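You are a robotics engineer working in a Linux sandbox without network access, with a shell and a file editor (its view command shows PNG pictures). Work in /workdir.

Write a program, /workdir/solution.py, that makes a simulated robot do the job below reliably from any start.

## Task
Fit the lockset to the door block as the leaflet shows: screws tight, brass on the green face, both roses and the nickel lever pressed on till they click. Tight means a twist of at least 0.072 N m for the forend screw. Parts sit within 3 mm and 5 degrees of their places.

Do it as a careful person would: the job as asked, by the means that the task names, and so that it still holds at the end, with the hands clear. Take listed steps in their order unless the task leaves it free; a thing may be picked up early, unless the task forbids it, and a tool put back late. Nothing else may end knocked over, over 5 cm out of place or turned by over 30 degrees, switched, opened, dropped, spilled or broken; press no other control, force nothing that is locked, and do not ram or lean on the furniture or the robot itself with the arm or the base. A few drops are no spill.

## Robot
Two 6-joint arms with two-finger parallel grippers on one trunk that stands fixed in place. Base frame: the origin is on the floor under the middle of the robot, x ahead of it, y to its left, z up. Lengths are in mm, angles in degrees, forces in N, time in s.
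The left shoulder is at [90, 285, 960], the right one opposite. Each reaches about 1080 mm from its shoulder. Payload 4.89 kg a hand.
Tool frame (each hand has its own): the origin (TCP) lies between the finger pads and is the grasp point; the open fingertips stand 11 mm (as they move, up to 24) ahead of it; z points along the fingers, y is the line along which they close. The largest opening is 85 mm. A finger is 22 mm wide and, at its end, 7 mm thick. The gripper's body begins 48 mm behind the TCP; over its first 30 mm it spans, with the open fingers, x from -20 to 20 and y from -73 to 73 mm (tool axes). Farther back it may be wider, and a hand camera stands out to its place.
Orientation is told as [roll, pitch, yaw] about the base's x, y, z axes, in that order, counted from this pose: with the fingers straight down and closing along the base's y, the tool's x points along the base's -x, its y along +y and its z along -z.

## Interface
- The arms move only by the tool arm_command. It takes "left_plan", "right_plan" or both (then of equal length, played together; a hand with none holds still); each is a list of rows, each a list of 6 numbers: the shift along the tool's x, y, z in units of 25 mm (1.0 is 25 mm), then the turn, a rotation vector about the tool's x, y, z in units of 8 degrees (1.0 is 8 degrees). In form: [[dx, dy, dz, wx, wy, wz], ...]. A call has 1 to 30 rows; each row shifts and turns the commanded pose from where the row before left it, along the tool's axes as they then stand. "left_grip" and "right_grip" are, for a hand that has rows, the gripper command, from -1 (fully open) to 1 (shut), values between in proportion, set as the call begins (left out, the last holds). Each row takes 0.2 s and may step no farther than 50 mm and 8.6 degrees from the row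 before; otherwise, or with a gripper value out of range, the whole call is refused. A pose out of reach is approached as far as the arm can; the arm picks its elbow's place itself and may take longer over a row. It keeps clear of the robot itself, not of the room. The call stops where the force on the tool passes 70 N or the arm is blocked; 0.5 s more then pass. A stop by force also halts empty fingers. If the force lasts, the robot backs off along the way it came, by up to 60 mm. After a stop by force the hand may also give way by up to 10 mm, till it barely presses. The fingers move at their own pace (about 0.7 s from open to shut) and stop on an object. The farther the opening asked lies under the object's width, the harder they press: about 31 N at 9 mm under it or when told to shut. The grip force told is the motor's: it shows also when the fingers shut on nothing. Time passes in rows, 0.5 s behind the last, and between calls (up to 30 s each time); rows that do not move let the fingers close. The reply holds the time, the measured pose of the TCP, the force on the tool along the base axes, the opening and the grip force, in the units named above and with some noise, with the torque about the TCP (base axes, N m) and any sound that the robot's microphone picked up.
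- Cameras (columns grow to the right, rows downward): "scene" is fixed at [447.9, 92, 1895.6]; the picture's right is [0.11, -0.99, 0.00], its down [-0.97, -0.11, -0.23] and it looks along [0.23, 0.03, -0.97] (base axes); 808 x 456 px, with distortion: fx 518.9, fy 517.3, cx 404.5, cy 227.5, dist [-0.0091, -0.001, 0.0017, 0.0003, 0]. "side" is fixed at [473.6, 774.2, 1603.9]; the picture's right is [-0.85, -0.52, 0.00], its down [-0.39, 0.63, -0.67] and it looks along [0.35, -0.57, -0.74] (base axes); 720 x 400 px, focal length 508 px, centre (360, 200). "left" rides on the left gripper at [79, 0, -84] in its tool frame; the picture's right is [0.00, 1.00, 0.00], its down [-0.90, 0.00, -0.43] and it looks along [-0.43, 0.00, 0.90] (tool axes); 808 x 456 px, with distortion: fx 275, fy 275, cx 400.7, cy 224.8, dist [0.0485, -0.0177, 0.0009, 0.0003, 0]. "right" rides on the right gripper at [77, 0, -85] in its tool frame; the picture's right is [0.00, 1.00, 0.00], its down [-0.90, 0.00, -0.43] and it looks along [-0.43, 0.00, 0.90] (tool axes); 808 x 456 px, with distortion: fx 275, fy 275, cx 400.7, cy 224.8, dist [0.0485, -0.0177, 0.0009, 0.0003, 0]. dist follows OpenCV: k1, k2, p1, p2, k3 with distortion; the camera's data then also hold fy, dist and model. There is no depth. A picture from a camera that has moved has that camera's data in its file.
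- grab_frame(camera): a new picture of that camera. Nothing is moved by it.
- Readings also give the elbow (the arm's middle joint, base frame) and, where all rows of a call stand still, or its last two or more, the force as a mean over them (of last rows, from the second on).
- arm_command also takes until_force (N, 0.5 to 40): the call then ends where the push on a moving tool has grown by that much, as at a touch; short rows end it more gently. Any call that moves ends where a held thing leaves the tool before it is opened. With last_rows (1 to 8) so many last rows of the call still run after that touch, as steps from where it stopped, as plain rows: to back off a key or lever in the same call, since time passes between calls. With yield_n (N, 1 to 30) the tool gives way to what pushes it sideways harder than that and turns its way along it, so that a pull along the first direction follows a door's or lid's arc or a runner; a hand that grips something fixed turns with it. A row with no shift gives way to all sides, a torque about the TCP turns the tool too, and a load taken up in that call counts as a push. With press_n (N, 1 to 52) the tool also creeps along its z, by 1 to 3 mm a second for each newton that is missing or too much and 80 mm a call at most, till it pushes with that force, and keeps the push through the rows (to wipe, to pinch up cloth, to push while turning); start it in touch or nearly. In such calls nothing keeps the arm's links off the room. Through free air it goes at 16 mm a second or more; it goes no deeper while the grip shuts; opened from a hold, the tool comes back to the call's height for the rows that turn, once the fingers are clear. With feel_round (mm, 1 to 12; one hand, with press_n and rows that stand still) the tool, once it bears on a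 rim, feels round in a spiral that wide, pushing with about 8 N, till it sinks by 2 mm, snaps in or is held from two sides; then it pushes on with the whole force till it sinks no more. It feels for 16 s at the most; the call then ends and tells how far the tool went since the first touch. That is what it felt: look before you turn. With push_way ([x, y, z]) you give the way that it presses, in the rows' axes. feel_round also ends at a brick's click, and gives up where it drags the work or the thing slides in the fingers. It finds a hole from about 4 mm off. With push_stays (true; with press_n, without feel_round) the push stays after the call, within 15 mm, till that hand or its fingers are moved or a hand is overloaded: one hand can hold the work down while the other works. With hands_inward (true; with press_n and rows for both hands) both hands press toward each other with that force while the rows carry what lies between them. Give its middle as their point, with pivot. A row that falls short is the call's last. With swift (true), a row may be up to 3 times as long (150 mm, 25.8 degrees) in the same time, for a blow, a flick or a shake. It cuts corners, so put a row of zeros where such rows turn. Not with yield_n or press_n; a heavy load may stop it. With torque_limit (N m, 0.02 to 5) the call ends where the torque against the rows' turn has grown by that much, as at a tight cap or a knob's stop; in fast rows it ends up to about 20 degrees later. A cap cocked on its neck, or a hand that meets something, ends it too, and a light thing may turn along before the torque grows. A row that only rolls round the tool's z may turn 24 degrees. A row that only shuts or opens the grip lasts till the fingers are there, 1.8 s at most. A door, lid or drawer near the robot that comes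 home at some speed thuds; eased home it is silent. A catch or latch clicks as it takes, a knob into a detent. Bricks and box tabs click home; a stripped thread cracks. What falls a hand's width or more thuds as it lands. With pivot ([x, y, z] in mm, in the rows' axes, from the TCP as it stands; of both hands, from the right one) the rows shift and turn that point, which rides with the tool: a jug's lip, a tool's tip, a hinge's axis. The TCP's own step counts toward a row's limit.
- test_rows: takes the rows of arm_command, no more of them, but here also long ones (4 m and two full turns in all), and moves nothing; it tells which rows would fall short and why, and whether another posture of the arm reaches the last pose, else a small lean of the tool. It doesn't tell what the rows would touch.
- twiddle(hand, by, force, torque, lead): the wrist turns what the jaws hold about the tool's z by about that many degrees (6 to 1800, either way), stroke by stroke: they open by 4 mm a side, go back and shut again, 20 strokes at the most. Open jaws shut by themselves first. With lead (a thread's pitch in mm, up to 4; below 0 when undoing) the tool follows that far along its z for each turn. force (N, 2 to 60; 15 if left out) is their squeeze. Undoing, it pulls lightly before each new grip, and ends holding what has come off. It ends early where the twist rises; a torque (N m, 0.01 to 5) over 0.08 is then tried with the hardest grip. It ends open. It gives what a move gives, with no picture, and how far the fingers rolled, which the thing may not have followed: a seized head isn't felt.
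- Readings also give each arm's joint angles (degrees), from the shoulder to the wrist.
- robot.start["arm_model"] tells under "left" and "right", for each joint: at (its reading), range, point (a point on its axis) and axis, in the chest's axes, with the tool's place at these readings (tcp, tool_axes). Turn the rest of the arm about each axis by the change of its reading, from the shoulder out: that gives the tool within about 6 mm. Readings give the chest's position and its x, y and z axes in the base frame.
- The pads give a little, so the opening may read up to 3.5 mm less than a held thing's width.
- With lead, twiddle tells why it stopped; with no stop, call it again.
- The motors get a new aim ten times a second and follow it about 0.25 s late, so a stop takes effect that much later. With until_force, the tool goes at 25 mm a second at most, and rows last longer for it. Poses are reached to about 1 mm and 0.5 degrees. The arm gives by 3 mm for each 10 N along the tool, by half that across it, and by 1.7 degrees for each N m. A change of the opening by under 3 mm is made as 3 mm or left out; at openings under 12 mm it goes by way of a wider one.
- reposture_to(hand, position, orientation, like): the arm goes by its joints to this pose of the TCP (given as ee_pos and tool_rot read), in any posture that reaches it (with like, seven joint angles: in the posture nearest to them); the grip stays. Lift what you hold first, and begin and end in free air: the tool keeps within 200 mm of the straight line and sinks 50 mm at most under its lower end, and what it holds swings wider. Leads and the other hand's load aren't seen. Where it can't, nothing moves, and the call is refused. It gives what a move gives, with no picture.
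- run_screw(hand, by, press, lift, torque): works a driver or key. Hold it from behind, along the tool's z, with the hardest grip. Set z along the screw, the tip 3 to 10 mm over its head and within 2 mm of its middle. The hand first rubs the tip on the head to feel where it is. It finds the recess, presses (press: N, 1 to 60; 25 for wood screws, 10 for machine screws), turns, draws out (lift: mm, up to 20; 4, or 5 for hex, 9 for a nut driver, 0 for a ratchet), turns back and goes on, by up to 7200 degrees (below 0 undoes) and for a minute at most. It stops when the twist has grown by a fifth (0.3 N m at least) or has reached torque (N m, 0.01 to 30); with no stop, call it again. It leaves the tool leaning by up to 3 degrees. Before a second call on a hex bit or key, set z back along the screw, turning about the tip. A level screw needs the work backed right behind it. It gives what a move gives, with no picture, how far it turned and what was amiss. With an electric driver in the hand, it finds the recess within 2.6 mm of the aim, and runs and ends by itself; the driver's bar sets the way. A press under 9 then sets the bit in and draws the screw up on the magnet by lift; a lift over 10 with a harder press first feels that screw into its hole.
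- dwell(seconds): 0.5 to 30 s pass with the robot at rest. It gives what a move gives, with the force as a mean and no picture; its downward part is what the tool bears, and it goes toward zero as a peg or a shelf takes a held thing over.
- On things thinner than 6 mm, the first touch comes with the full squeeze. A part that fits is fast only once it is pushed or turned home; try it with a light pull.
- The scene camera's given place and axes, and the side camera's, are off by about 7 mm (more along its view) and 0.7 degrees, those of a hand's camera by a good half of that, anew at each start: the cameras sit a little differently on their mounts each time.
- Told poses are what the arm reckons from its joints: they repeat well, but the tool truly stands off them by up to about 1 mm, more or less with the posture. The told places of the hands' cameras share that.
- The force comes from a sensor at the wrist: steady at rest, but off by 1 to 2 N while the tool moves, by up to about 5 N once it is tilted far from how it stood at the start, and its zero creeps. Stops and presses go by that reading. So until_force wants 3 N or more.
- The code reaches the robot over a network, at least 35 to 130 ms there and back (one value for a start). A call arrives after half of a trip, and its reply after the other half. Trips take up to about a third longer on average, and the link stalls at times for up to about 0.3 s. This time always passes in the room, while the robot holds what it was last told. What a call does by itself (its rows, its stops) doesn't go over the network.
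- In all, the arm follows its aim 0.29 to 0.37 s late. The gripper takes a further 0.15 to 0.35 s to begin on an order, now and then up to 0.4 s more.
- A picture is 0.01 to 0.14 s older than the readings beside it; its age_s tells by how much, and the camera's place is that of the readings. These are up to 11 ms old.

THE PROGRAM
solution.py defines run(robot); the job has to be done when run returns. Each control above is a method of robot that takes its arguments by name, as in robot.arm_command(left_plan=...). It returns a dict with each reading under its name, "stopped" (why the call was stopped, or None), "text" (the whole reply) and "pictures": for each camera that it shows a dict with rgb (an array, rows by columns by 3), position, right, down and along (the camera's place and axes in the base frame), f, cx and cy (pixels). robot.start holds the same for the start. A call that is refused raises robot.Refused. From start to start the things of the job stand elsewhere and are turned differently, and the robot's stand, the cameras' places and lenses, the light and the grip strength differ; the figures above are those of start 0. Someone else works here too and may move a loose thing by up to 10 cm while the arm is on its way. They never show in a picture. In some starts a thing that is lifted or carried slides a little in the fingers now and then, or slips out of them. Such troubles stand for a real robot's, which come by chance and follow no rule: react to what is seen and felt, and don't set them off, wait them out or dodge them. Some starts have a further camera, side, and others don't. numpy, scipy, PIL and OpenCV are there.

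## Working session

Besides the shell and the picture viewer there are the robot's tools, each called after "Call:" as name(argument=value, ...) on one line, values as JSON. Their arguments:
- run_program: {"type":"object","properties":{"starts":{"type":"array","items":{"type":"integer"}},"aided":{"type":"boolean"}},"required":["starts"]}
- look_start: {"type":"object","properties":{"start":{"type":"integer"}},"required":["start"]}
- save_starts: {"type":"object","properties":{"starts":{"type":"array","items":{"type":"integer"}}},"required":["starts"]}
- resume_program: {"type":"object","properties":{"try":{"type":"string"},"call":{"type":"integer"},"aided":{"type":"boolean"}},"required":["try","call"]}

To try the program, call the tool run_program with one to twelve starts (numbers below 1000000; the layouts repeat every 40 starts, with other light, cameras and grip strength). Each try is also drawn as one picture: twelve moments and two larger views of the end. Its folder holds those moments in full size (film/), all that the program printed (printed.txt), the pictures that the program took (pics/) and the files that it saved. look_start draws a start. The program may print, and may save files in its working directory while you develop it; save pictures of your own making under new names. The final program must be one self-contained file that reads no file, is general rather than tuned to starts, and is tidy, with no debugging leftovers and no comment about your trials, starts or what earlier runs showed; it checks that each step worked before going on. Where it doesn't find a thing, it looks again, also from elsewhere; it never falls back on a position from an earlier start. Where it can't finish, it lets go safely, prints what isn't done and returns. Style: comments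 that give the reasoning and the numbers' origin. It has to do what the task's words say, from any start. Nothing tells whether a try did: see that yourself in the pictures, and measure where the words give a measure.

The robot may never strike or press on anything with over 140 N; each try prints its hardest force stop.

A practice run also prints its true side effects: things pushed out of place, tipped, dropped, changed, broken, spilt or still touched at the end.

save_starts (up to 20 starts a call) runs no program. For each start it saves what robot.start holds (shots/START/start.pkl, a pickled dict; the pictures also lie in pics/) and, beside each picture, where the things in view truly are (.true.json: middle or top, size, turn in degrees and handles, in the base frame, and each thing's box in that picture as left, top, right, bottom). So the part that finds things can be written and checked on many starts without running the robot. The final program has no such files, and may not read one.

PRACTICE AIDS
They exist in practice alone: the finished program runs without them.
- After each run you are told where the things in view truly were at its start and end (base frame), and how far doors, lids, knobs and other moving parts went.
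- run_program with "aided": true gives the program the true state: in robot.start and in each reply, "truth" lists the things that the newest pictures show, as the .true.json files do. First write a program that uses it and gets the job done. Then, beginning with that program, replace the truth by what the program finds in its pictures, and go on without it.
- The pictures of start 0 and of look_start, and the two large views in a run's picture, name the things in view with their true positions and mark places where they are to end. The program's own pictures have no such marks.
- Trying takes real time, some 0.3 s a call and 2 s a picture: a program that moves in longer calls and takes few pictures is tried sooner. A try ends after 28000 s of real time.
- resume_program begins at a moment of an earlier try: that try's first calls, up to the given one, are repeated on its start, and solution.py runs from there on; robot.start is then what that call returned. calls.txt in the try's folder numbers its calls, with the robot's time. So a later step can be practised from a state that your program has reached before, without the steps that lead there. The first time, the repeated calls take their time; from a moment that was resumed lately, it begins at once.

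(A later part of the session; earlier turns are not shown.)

```bash
cd /workdir; ls; wc -l src/*
```

```text
be.sh
build_e.sh
dev
lg
pics
res.sh
runs
shots
solution.py
src
src_bak4
start0
tmp
   102 src/dev.py
     1 src/e_0.py
    29 src/e_1.py
    17 src/e_10.py
    21 src/e_11.py
    12 src/e_1b.py
     7 src/e_2.py
    15 src/e_3.py
     7 src/e_4.py
    20 src/e_5.py
     7 src/e_6.py
    15 src/e_7.py
    17 src/e_8.py
     9 src/e_9.py
    58 src/e_x.py
   147 src/p0_math.py
   134 src/p1_arm.py
   221 src/p2_parts.py
   364 src/p3_vision.py
   187 src/p4_motion.py
   310 src/p5_plan.py
   265 src/p6_eyes.py
   415 src/p7_job.py
  2380 total
```

```bash
cd /workdir; cat src/p0_*.py src/p1_*.py src/p2_*.py
```

```text
import collections
import functools
import itertools
import math

import cv2
import numpy as np
from scipy.ndimage import maximum_filter
from scipy.optimize import least_squares
from scipy.sparse.csgraph import dijkstra
from scipy.spatial.distance import cdist
from scipy.spatial.transform import Rotation

HANDS = ("left", "right")
OTHER = {"left": "right", "right": "left"}
X, Y, Z = np.eye(3)
CORNERS = np.array([[1, 1], [-1, 1], [-1, -1], [1, -1]])


class Trouble(Exception):
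    """A step did not work out; the caller may try it another way."""


class NoWay(Trouble):
    """A move was not even begun, for want of reach or of room."""


# ---------------------------------------------------------------------------
# Poses are 4 x 4 matrices, in millimetres and degrees.
# ---------------------------------------------------------------------------

def unit(v):
    v = np.asarray(v, float)
    return v / np.maximum(np.linalg.norm(v, axis=-1, keepdims=True), 1e-9)


def shift(*v):
    pose = np.eye(4)
    pose[:3, 3] = v[0] if len(v) == 1 else v
    return pose


def turn(axis, degrees):
    pose = np.eye(4)
    pose[:3, :3] = Rotation.from_rotvec(unit(axis) * degrees, degrees=True).as_matrix()
    return pose


def frame(origin, z, x):
    """The pose at origin with this z axis, and its x axis as near to x as can be."""
    z = unit(z)
    y = unit(np.cross(z, x))
    pose = shift(origin)
    pose[:3, :3] = np.array([np.cross(y, z), y, z]).T
    return pose


def inv(pose):
    return np.linalg.inv(pose)


def carry(pose, points):
    """Points given in a pose's own axes, in the axes that the pose is given in."""
    return np.asarray(points, float) @ np.swapaxes(pose[..., :3, :3], -1, -2) + (
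        pose[..., None, :3, 3] if pose.ndim > 2 else pose[:3, 3])


def pose_of(step):
    """Six numbers (a shift, then a rotation vector) as a pose."""
    pose = shift(step[:3])
    pose[:3, :3] = Rotation.from_rotvec(step[3:], degrees=True).as_matrix()
    return pose


def step_of(pose):
    return np.r_[pose[:3, 3], Rotation.from_matrix(pose[:3, :3]).as_rotvec(degrees=True)]


def apart(a, b):
    """The distance and the angle between two poses."""
    step = step_of(inv(a) @ b)
    return np.linalg.norm(step[:3]), np.linalg.norm(step[3:])


def line(a, b, count):
    """count poses on the straight way from a (left out) to b."""
    step = step_of(inv(a) @ b)
    return np.array([a @ pose_of(step * k / count) for k in range(1, count + 1)])


class Solid:
    """A prism whose section is a rounded rectangle: a box, a round bar or an oval bar."""

    def __init__(self, pose, size, corner=0.0):
        self.pose, self.size, self.corner = pose, np.asarray(size, float), corner

    def at(self, pose):
        return Solid(pose @ self.pose, self.size, self.corner)

    def balls(self):
        """Balls (x, y, z, radius) that about fill the prism."""
        radius = max(self.size.min() / 2, 4.0)
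        free = np.maximum(self.size / 2 - radius, 0)
        grid = np.array(list(itertools.product(
            *[np.linspace(-f, f, 1 + math.ceil(f / max(radius * 0.8, 6))) for f in free])))
        if self.corner > radius:
            core = self.size[:2] / 2 - self.corner
            nearest = np.clip(grid[:, :2], -core, core)
            out = grid[:, :2] - nearest
            reach = np.minimum(np.linalg.norm(out, axis=1, keepdims=True), self.corner - radius)
            grid[:, :2] = nearest + unit(out) * reach
        return np.c_[carry(self.pose, grid), np.full(len(grid), radius)]


def box(x, y, z, corner=0.0):
    """The prism between these limits, with its upright edges rounded."""
    limits = np.array([x, y, z], float)
    return Solid(shift(limits.mean(1)), limits[:, 1] - limits[:, 0], corner)


def bar(a, b, diameter):
    a, b = np.asarray(a, float), np.asarray(b, float)
    side = X if abs(unit(b - a)[0]) < 0.9 else Y
    return Solid(frame((a + b) / 2, b - a, side),
                 (diameter, diameter, np.linalg.norm(b - a)), diameter / 2)


class Solids:
    """Several solids, laid out so that many points can be tested at once."""

    def __init__(self, solids):
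        back = np.array([inv(s.pose) for s in solids], np.float32)
        self.axes = [np.ascontiguousarray(back[:, k, :3].T) for k in range(3)]
        self.origin = [back[:, k, 3] for k in range(3)]
        self.corner = np.array([s.corner for s in solids], np.float32)
        self.half = np.array([s.size / 2 for s in solids], np.float32).T

    def distance(self, points):
        """The signed distance from each point to the nearest solid."""
        points = points.astype(np.float32)
        x, y, z = (np.abs(points @ self.axes[k] + self.origin[k]) - self.half[k] for k in range(3))
        x, y = x + self.corner, y + self.corner
        flat = (np.sqrt(np.maximum(x, 0) ** 2 + np.maximum(y, 0) ** 2)
                + np.minimum(np.maximum(x, y), 0) - self.corner)
        return (np.sqrt(np.maximum(flat, 0) ** 2 + np.maximum(z, 0) ** 2)
                + np.minimum(np.maximum(flat, z), 0)).min(-1)


# ---------------------------------------------------------------------------
# The arms.  The lengths and ranges are those of robot.start["arm_model"]; the
# left arm is the mirror image of the right one.
# ---------------------------------------------------------------------------

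ARM_BASE = np.array([60.0, -420.0, 960.0])
UPPER_ARM, FOREARM, WRIST_OUT, WRIST_ON, TOOL_LENGTH = 425.0, 392.0, 134.0, 100.0, 242.0
# The shoulder's ranges are cut to the space before the robot, and the fifth
# joint's so that the wrist keeps to one posture, well off its singularities.
JOINT_RANGE = np.array([[-75, 100], [-60, 112], [10, 160], [-63, 270], [12, 164], [-172, 172]], float)
TOOL_AT_ZERO = np.array([[-1.0, 0, 0], [0, 0, 1], [0, 1, 0]])
MIRROR = np.diag([1.0, -1, 1, 1])
TOOL_DOWN = np.diag([-1.0, 1, -1])


def spin(axis, radians):
    """Rotation matrices about one of the base's axes, for an array of angles."""
    i, j = (axis + 1) % 3, (axis + 2) % 3
    out = np.zeros(np.shape(radians) + (3, 3))
    out[..., axis, axis] = 1
    out[..., i, i] = out[..., j, j] = np.cos(radians)
    out[..., j, i] = np.sin(radians)
    out[..., i, j] = -np.sin(radians)
    return out


def forward(hand, joints):
    """For rows of joint angles: the arm's seven corner points, and the tool's pose."""
    q = np.radians(np.atleast_2d(joints))
    axes = spin(2, q[:, 0])
    across = axes[:, :, 1]
    axes = axes @ spin(1, q[:, 1])
    elbow = ARM_BASE + UPPER_ARM * axes[:, :, 2]
    axes = axes @ spin(1, q[:, 2])
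    wrist = elbow + FOREARM * axes[:, :, 2]
    axes = axes @ spin(1, -q[:, 3])
    last = wrist + WRIST_OUT * across + WRIST_ON * axes[:, :, 0]
    axes = axes @ spin(0, -q[:, 4])
    tool = np.tile(np.eye(4), (len(q), 1, 1))
    tool[:, :3, 3] = last + TOOL_LENGTH * axes[:, :, 1]
    tool[:, :3, :3] = axes @ spin(1, q[:, 5]) @ TOOL_AT_ZERO
    points = np.stack([ARM_BASE + 138 * across, elbow + 138 * across, elbow + 7 * across,
                       wrist + 7 * across, wrist + WRIST_OUT * across, last, tool[:, :3, 3]], 1)
    if hand == "left":
        return points * [1, -1, 1], MIRROR @ tool @ MIRROR
    return points, tool


def joints_for(hand, tool):
    """The joint angles for one or many tool poses; NaN where the arm is too short."""
    if hand == "left":
        tool = MIRROR @ tool @ MIRROR
    last = tool[..., :3, 3] - TOOL_LENGTH * tool[..., :3, 2] - ARM_BASE
    with np.errstate(invalid="ignore"):
        radial = np.sqrt(last[..., 0] ** 2 + last[..., 1] ** 2 - WRIST_OUT ** 2)
        q1 = np.arctan2(last[..., 1], last[..., 0]) - np.arctan2(WRIST_OUT, radial)
        m = spin(2, -q1) @ tool[..., :3, :3] @ TOOL_AT_ZERO.T
        q5 = np.arccos(np.clip(m[..., 1, 1], -1, 1))
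        pitch = np.arctan2(-m[..., 0, 1], -m[..., 2, 1])
        q6 = np.arctan2(-m[..., 1, 0], m[..., 1, 2])
        out, up = radial - WRIST_ON * np.cos(pitch), last[..., 2] + WRIST_ON * np.sin(pitch)
        q3 = np.arccos((out ** 2 + up ** 2 - UPPER_ARM ** 2 - FOREARM ** 2) / (2 * UPPER_ARM * FOREARM))
        q2 = np.arctan2(out, up) - np.arctan2(FOREARM * np.sin(q3), UPPER_ARM + FOREARM * np.cos(q3))
    joints = np.degrees(np.stack([q1, q2, q3, q2 + q3 - pitch, q5, q6], -1))
    joints[..., 3] = (joints[..., 3] + 76) % 360 - 76
    return joints


def leeway(joints):
    """Degrees left to the nearest end of a joint's range; negative out of reach."""
    room = np.minimum(joints - JOINT_RANGE[:, 0], JOINT_RANGE[:, 1] - joints).min(-1)
    return np.nan_to_num(room, nan=-99.0)


def link_balls():
    """Balls along the links, as weights of the corner points, and their radii."""
    weights, radii = [], []
    for a, b, first, last, count, radius in (
            (0, 1, 0.15, 1.0, 7, 56), (2, 1, 0.1, 1.25, 3, 62), (2, 3, 0.12, 0.9, 8, 42),
            (3, 4, -0.33, 0.7, 5, 44), (4, 5, -0.35, 0.75, 4, 44), (5, 6, -0.14, 0.2, 4, 44)):
        for share in np.linspace(first, last, count):
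            weights.append(np.eye(7)[a] * (1 - share) + np.eye(7)[b] * share)
            radii.append(radius)
    return np.array(weights), np.array(radii, float)


LINK_WEIGHTS, LINK_RADII = link_balls()
LONG_LINKS = 18  # so many of these balls make up the upper arm, the elbow and the forearm
FINGER_BALLS = 18  # so many of a hand's balls make up the two fingers' ends


def fingertip(opening):
    """How far the fingertips stand ahead of the TCP: they swing on links 57 mm long."""
    return 24.1 - 57 + math.sqrt(57 ** 2 - (opening / 2 - 6) ** 2)


def hand_balls(opening):
    """The gripper with its camera as balls (x, y, z, radius), in the tool's axes.

    Each radius includes the berth that this piece is to be given: next to none
    at the fingertips, more farther back, where an error of angle counts.
    """
    tip, half = fingertip(opening), opening / 2
    finger = [(x, half + 3.5, tip - 3.5, 3.5) for x in (-7.5, 0, 7.5)]
    finger += [(x, half + 6.5, tip - back, 7) for x in (-4.5, 4.5) for back in (12, 22, 32)]
    finger += [(x, half + out, tip - 45, 11) for x in (-5, 5) for out in (10, 22)]
    outer = 52 + 0.14 * opening
    finger += [(0, (half + 22 + outer) / 2, (tip - 113) / 2, 19), (0, outer - 4, -74, 22)]
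    balls = [(x, side * y, z, r) for x, y, z, r in finger for side in (-1, 1)]
    balls += [(0, y, -68, 24) for y in (-22, 0, 22)] + [(0, y, -98, 38) for y in (-20, 20)]
    balls += [(0, 0, -130, 47), (0, 0, -162, 48), (-40, 0, -104, 30), (55, 0, -108, 22), (88, 0, -98, 29)]
    return np.array(balls, float)


def hand_solids(opening):
    """What of the gripper can stand in a camera's line of sight."""
    tip, half = fingertip(opening), opening / 2
    solids = [box((-22, 22), (-66, 66), (-100, -46)), bar((0, 0, -260), (0, 0, -95), 80)]
    for side in (0, 180):
        solids += [s.at(turn(Z, side)) for s in (
            box((-11.5, 11.5), (half - 0.3, half + 8), (tip - 38, tip + 0.5)),
            box((-11.5, 11.5), (half + 6, half + 14), (tip - 38, tip - 5)),
            box((-16, 16), (half, half + 36), (-50, tip - 36)))]
    return solids



def arm_solids(hand, joints, tool, opening):
    """What of an arm can stand in a camera's line of sight."""
    points = forward(hand, joints)[0][0]
    links = [bar(points[a], points[b], diameter) for a, b, diameter in (
        (0, 1, 115), (1, 2, 125), (2, 3, 90), (3, 4, 95), (4, 5, 95))]
    return links + [s.at(tool) for s in hand_solids(opening)]

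# ---------------------------------------------------------------------------
# The things.  Sizes were measured in close pictures from the hand cameras.
# The door's axes: origin in the middle of its upper edge, x along that edge
# from the cylinder's hole toward the spindle's, y out of the green face, z up.
# Every part's axes are laid so that it goes home along its own -z.
# ---------------------------------------------------------------------------

TABLE = 720.0
DOOR_HEIGHT = 180.0
FACE = 22.1                    # half the door's thickness
SPINDLE = np.array([30.0, 0.0, -57.0])
OVAL = np.array([-27.0, 0.0, -57.0])
SCREW_HOLES = (68.0, -68.0)
PLATE, ROSE_HEIGHT = 6.4, 10.0  # how far a rose's base plate and the rose stand off the door


class Shape:
    """Solids, flat marks on them (holes, painted lines), and how many turns about z change nothing."""

    def __init__(self, solids, marks=(), turns=1):
        self.solids, self.marks = solids, list(marks)
        self.twins = np.array([turn(Z, 360 * k / turns) for k in range(turns)])
        self.balls = np.concatenate([s.balls() for s in solids])
        self.middle = np.average([s.pose[:3, 3] for s in solids], 0, [s.size.prod() for s in solids])
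        self.radius = np.linalg.norm(self.balls[:, :3] - self.middle, axis=1).max() + 5

    def at(self, pose):
        return [s.at(pose) for s in self.solids]


def mark(middle, out, length, width, rounded=False):
    return Solid(frame(middle, out, X), (length, width, 0), rounded * width / 2)


DOOR = Shape(
    [box((-120, 120), (-FACE, FACE), (-112, 0)), box((-85, 85), (-FACE, FACE), (-169, -112)),
     box((-110, 110), (-60, 60), (-180, -169)), bar(SPINDLE - (FACE + PLATE) * Y, SPINDLE + (FACE + PLATE) * Y, 43.2),
     box((55.5, 82.5), (-45, 45), (-169, -131.4)), box((-82.5, -55.5), (-45, 45), (-169, -131.4))],
    [mark((0, 0, 0), Z, 160.8, 22.8), mark((0, 0, -3.2), Z, 108.6, 14.2), mark((0, 14.1, 0), Z, 240, 0)]
    + [mark((x, 0, -3.2), Z, 4.3, 4.3, True) for x in SCREW_HOLES]
    + [mark(OVAL + FACE * out, out, 31.2, 18.1, True) for out in (Y, -Y)]
    + [mark(SPINDLE + (FACE + PLATE) * out, out, 13, 13, True) for out in (Y, -Y)])
LOCK = Shape([box((-80, 80), (-11, 11), (-2.6, 0)), box((-54, 54), (-6.5, 6.5), (-78.5, -2.6)),
              box((-44, -12), (-4.7, 4.7), (0, 18)), box((20.2, 39.6), (-5.8, 5.8), (0, 12.5))],
             [mark((x, 0, 0), Z, 5.4, 5.4, True) for x in SCREW_HOLES])
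SCREW = Shape([bar((0, 0, -4.5), (0, 0, 0), 8), bar((0, 0, -24), (0, 0, -4.5), 4.5)], [mark((0, 0, 0), Z, 5.3, 5.3, True)])
ROSE = Shape([bar((0, 0, 0), (0, 0, ROSE_HEIGHT), 51.6)],
             [mark((0, 0, ROSE_HEIGHT), Z, 12.1, 12.1, True), mark((0, 0, 0), -Z, 45, 45, True)], turns=24)
CYLINDER = Shape([box((-14.8, 14.8), (-8.3, 8.3), (-46, 0), 8.3), box((-19.3, 19.3), (-12.7, 12.7), (0, 3.5), 12.7),
                  bar((0, 0, 3.5), (0, 0, 11), 10.7), box((-13, 13), (-5, 5), (11, 27))], turns=2)
NICKEL_LEVER = Shape([bar((-8.8, 0, 46), (99.8, 0, 46), 18.7), bar((0, 0, 0), (0, 0, 46), 18)],
                     [mark((0, 0, 0), -Z, 8.6, 8.6)])
BRASS_LEVER = Shape(NICKEL_LEVER.solids + [box((-4, 4), (-4, 4), (-86.3, 0))])

# What else stands on the table, each with its origin on the table top.
LOCK_IN_BLOCK = shift(0, 0, 90.8)
SLOTTED_BLOCK = Shape([box((-75, 75), (-30, 30), (0, 43.6))], turns=2)
LOADED_BLOCK = Shape(SLOTTED_BLOCK.solids + LOCK.at(LOCK_IN_BLOCK), [m.at(LOCK_IN_BLOCK) for m in LOCK.marks])
DRILLED_BLOCK = Shape([box((-75, 75), (-28, 28), (0, 18))], turns=2)
TOOL_BLOCK = Shape([box((-95, 95), (-35, 35), (0, 70)), box((21, 63), (-21, 21), (100, 226), 6),
                    bar((-42, 0, 100), (-42, 0, 196), 30)])
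LEAFLET = Shape([box((0, 297), (-210, 210), (-2, 0)).at(turn(Y, -63)), box((2, 193), (-210, 210), (0, 1))])

# The door's clamp is screwed to the table, so the table and the wall behind it are known with the door.
TABLE_CORNER, TABLE_SIZE = shift(-200, -650, -DOOR_HEIGHT), (560, 1300)  # less the strip by the wall
LEAFLET_PATCH = shift(120, -150, -DOOR_HEIGHT), (385, 790)               # it stands behind the door, facing it
# The strip by the wall is not searched, and is kept clear of, 10 cm high, whatever may lie there.
WALL = [box((520, 700), (-3000, 3000), (-900, 1500)), box((360, 520), (-650, 650), (-DOOR_HEIGHT, -80))]


def resting(shape, axis, degrees):
    """The pose in which a shape, tipped so far, lies on a table at height 0."""
    pose = turn(axis, degrees)
    low = min((s.pose[2, 3] - np.abs(s.pose[2, :3]) @ (s.size / 2 - s.corner * (X + Y))
               - s.corner * np.linalg.norm(s.pose[2, :2])) for s in shape.at(pose))
    return shift(0, 0, -low) @ pose


SCREW_LYING = resting(SCREW, Y, -83.5)   # on the rim of its head and on its tip


class Grasp:
    """A way to hold a part: the tool's pose in the part's axes, and the part's width there."""

    def __init__(self, pose, width, fits=True, spare=12, cost=0.0):
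        """fits tells whether the part can be put home so; spare is how much wider the fingers open."""
        self.pose, self.width, self.opening = pose, width, min(width + spare, 85)
        self.fits, self.cost = fits, cost

    def but(self, pose):
        """This grasp as it has turned out."""
        return Grasp(pose, self.width, self.fits, self.opening - self.width, self.cost)


def pinch(point, closing, approach, tilt, depth, width, cost=0.0, **more):
    """The grasp in which the pads meet a part at point, and reach depth past it along approach.

    Tilted about the closing line, they do so with one corner, and the point lies
    as far inside the pad's end as inside its side.
    """
    sine, cosine = abs(math.sin(math.radians(tilt))), math.cos(math.radians(tilt))
    inside = min(depth / (sine + cosine), 11) if tilt else 11
    ahead = (depth - inside * sine) / cosine
    return Grasp(frame(point, approach, np.cross(closing, approach)) @ turn(Y, tilt)
                 @ shift(np.sign(tilt) * (11 - inside), 0, ahead - fingertip(width)), width,
                 cost=cost + abs(tilt) / 40, **more)


class Part:
    """A loose thing: its shape, the ways to hold it, its place on the door, and where it is now."""

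    def __init__(self, name, shape, brass, rests, grasps=(), home=None, stroke=0.0, short=0.0):
        """rests are the ways it can lie, the likeliest first.

        brass tells its colour where that is needed to know it, and is None elsewhere.
        At stroke from its home it is still some 4 mm clear of the hole's rim.  A light
        push leaves it short of home by so much: the rest takes a snap, or the thread.
        """
        self.name, self.shape, self.brass, self.rests = name, shape, brass, rests
        self.home, self.stroke, self.short = home, stroke, short
        own = Solids(shape.solids)
        self.grasps = [g for g in grasps if all(
            (own.distance(carry(g.pose @ shift(0, 0, -back), balls[:, :3])) > balls[:, 3] - 0.6).all()
            for back, balls in ((0, hand_balls(g.width + 2)), (0, hand_balls(g.opening)),
                                (15, hand_balls(g.opening)), (30, hand_balls(g.opening))))]
        self.pose = None              # where it lies or sits, in the base frame, if that is known
        self.hand = self.grasp = None  # while it is held
        self.lost_at = None           # where it was last known to be, once it is missed
        self.fitted = False           # it sits in the door, though perhaps not yet home
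        self.fast = not short         # it has snapped or been tightened, if it has to
        self.fitters = HANDS

    def lose(self, pose):
        self.lost_at = carry(pose, self.shape.middle)
        self.pose = self.hand = self.grasp = None
        self.fitted, self.fast = False, not self.short


def lock_grasps():
    grasps = [pinch((-24, 0, 9), side * Y, -Z, tilt, 7.5, 10, spare=10)
              for side in (-1, 1) for tilt in (-35, -20, 0, 20, 35)]
    # Lying flat, it can only be taken across its whole height, between the two bolts.
    grasps += [pinch((4, 0, -39.2), a * Z, b * Y, tilt, 5, 78.5, fits=False)
               for a, b in itertools.product((-1, 1), repeat=2) for tilt in (-40, -20, 0, 20, 40)]
    return grasps


def screw_grasps():
    # Across the head, which lies near the pads' edge so that most of the shank stands free.
    grasps = [Grasp(frame((0, 0, -2), -X, side * Z) @ turn(Y, side * lean)
                    @ shift(side * aside, 0, depth - fingertip(8.8)), 8.8, spare=8, cost=(side < 0) + abs(lean) / 20)
              for side in (1, -1) for lean, aside, depth in ((-6.5, 6, 3.3), (-14, 3, 1.5), (5, 6, 2.4))]
    # Where it lies hemmed in, a leaning hand can nip it from any side and carry it to a better place.
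    down = SCREW_LYING[:3, :3].T @ -Z
    for askew, tilt in itertools.product(range(0, 360, 8), (-48, -40, -32, -20, 0, 20, 32, 40, 48)):
        closing = turn(down, askew)[:3, 1]
        grasps.append(pinch((0, 0, -11), closing, down, tilt, 2.4, 26 * abs(closing[2]) + 8.8 * abs(closing[1]),
                            spare=6, fits=False, cost=3 * abs(closing[2])))
    return grasps


def cylinder_grasps():
    tilts = (-70, -55, -40, -25, -12, 0, 12, 25, 40, 55, 70)
    grasps = [pinch((0, 0, 22), X, -Z, tilt, 10, 27) for tilt in tilts]
    grasps += [pinch((0, 0, 21), Y, -Z, tilt, 9, 10, cost=2) for tilt in tilts]
    return grasps + [pinch((0, 0, -24), closing, side * approach, tilt, 7, width, fits=False)
                     for closing, approach, width in ((X, Y, 29.6), (Y, X, 16.6))
                     for side in (-1, 1) for tilt in (-40, -20, 0, 20, 40)]


def lever_grasps():
    # Flat on the corner, the pads square the lever up and push right behind its neck.
    grasps = [pinch((0, 0, 40), side * Y, turn(Y, angle)[:3, 0], 0, 14, 18.7, spare=16)
              for side in (-1, 1) for angle in (-18, 0, 20, 40, 60, 80)]
    # By the neck alone, the hand may lean along the door.
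    grasps += [pinch((0, 0, 24), side * turn(Z, angle)[:3, 1], turn(Z, angle)[:3, 0], 0, 10, 18, cost=3)
               for side in (-1, 1) for angle in (-40, -22, 22, 40)]
    for a, b in itertools.product((-1, 1), repeat=2):
        grasps += [pinch((0, 0, 22), a * X, b * Y, tilt, 8, 18, fits=False) for tilt in (-30, 0, 30)]
        grasps += [pinch((along, 0, 46), a * closing, b * approach, tilt, 8, 18.7, fits=False)
                   for along in (40, 65) for closing, approach in ((Z, Y), (Y, Z))
                   for tilt in (-45, -25, 0, 25, 45)]
    return grasps


def make_parts():
    """The parts, in the order in which the leaflet fits them."""
    def on_face(place, side, height, x):
        return frame(place + side * (FACE + height) * Y, side * Y, x)

    def rose(name, side):
        # The fingertips stay 3.5 mm off the rose's back, or they meet the door before it snaps.
        grasps = [pinch((0, 0, 7), Y, -Z, tilt, 3.5, 51.6) for tilt in (-50, -35, -20, 0, 20, 35, 50)]
        grasps += [pinch((0, 0, 5), X, Z, tilt, 3.5, 51.6, fits=False) for tilt in (-40, -20, 0, 20, 40)]
        return Part(name, ROSE, side > 0, [resting(ROSE, X, 0), resting(ROSE, X, 180)], grasps,
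                    on_face(SPINDLE, side, 0, Z), 11, 2.0)

    def lever(name, side, shape, stroke, short):
        return Part(name, shape, side > 0, [resting(shape, X, -90), resting(shape, X, 90)], lever_grasps(),
                    on_face(SPINDLE, side, ROSE_HEIGHT, -Z), stroke, short)

    return [
        Part("mortise lock", LOCK, None, [resting(LOCK, X, tip) for tip in (86.6, -86.6, 0)],
             lock_grasps(), shift(0, 0, -0.5), 83),
        *[Part(name + " forend screw", SCREW, True, [SCREW_LYING], screw_grasps(), shift(x, 0, 3.5), 23.5, 10.0)
          for name, x in zip(("far", "near"), SCREW_HOLES)],
        rose("nickel rose", -1),
        Part("thumbturn cylinder", CYLINDER, None, [resting(CYLINDER, X, 0), resting(CYLINDER, X, 84.5)],
             cylinder_grasps(), on_face(OVAL, -1, 0, X), 50),
        rose("brass rose", 1),
        lever("brass lever", 1, BRASS_LEVER, 91, 0.0),
        lever("nickel lever", -1, NICKEL_LEVER, 27, 2.4)]


def make_furniture():
    """What else is on the table, the tallest first."""
    across = [pinch((x, 0, 34), Y, -Z, tilt, 12, 60) for x in (-55, -28, 0, 28, 55) for tilt in (-35, -15, 0, 15, 35)]
    return [Part("leaflet", LEAFLET, None, [np.eye(4)]), Part("tool block", TOOL_BLOCK, None, [np.eye(4)]),
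            Part("slotted block", SLOTTED_BLOCK, None, [np.eye(4)], across),
            Part("drilled block", DRILLED_BLOCK, None, [np.eye(4)])]
```

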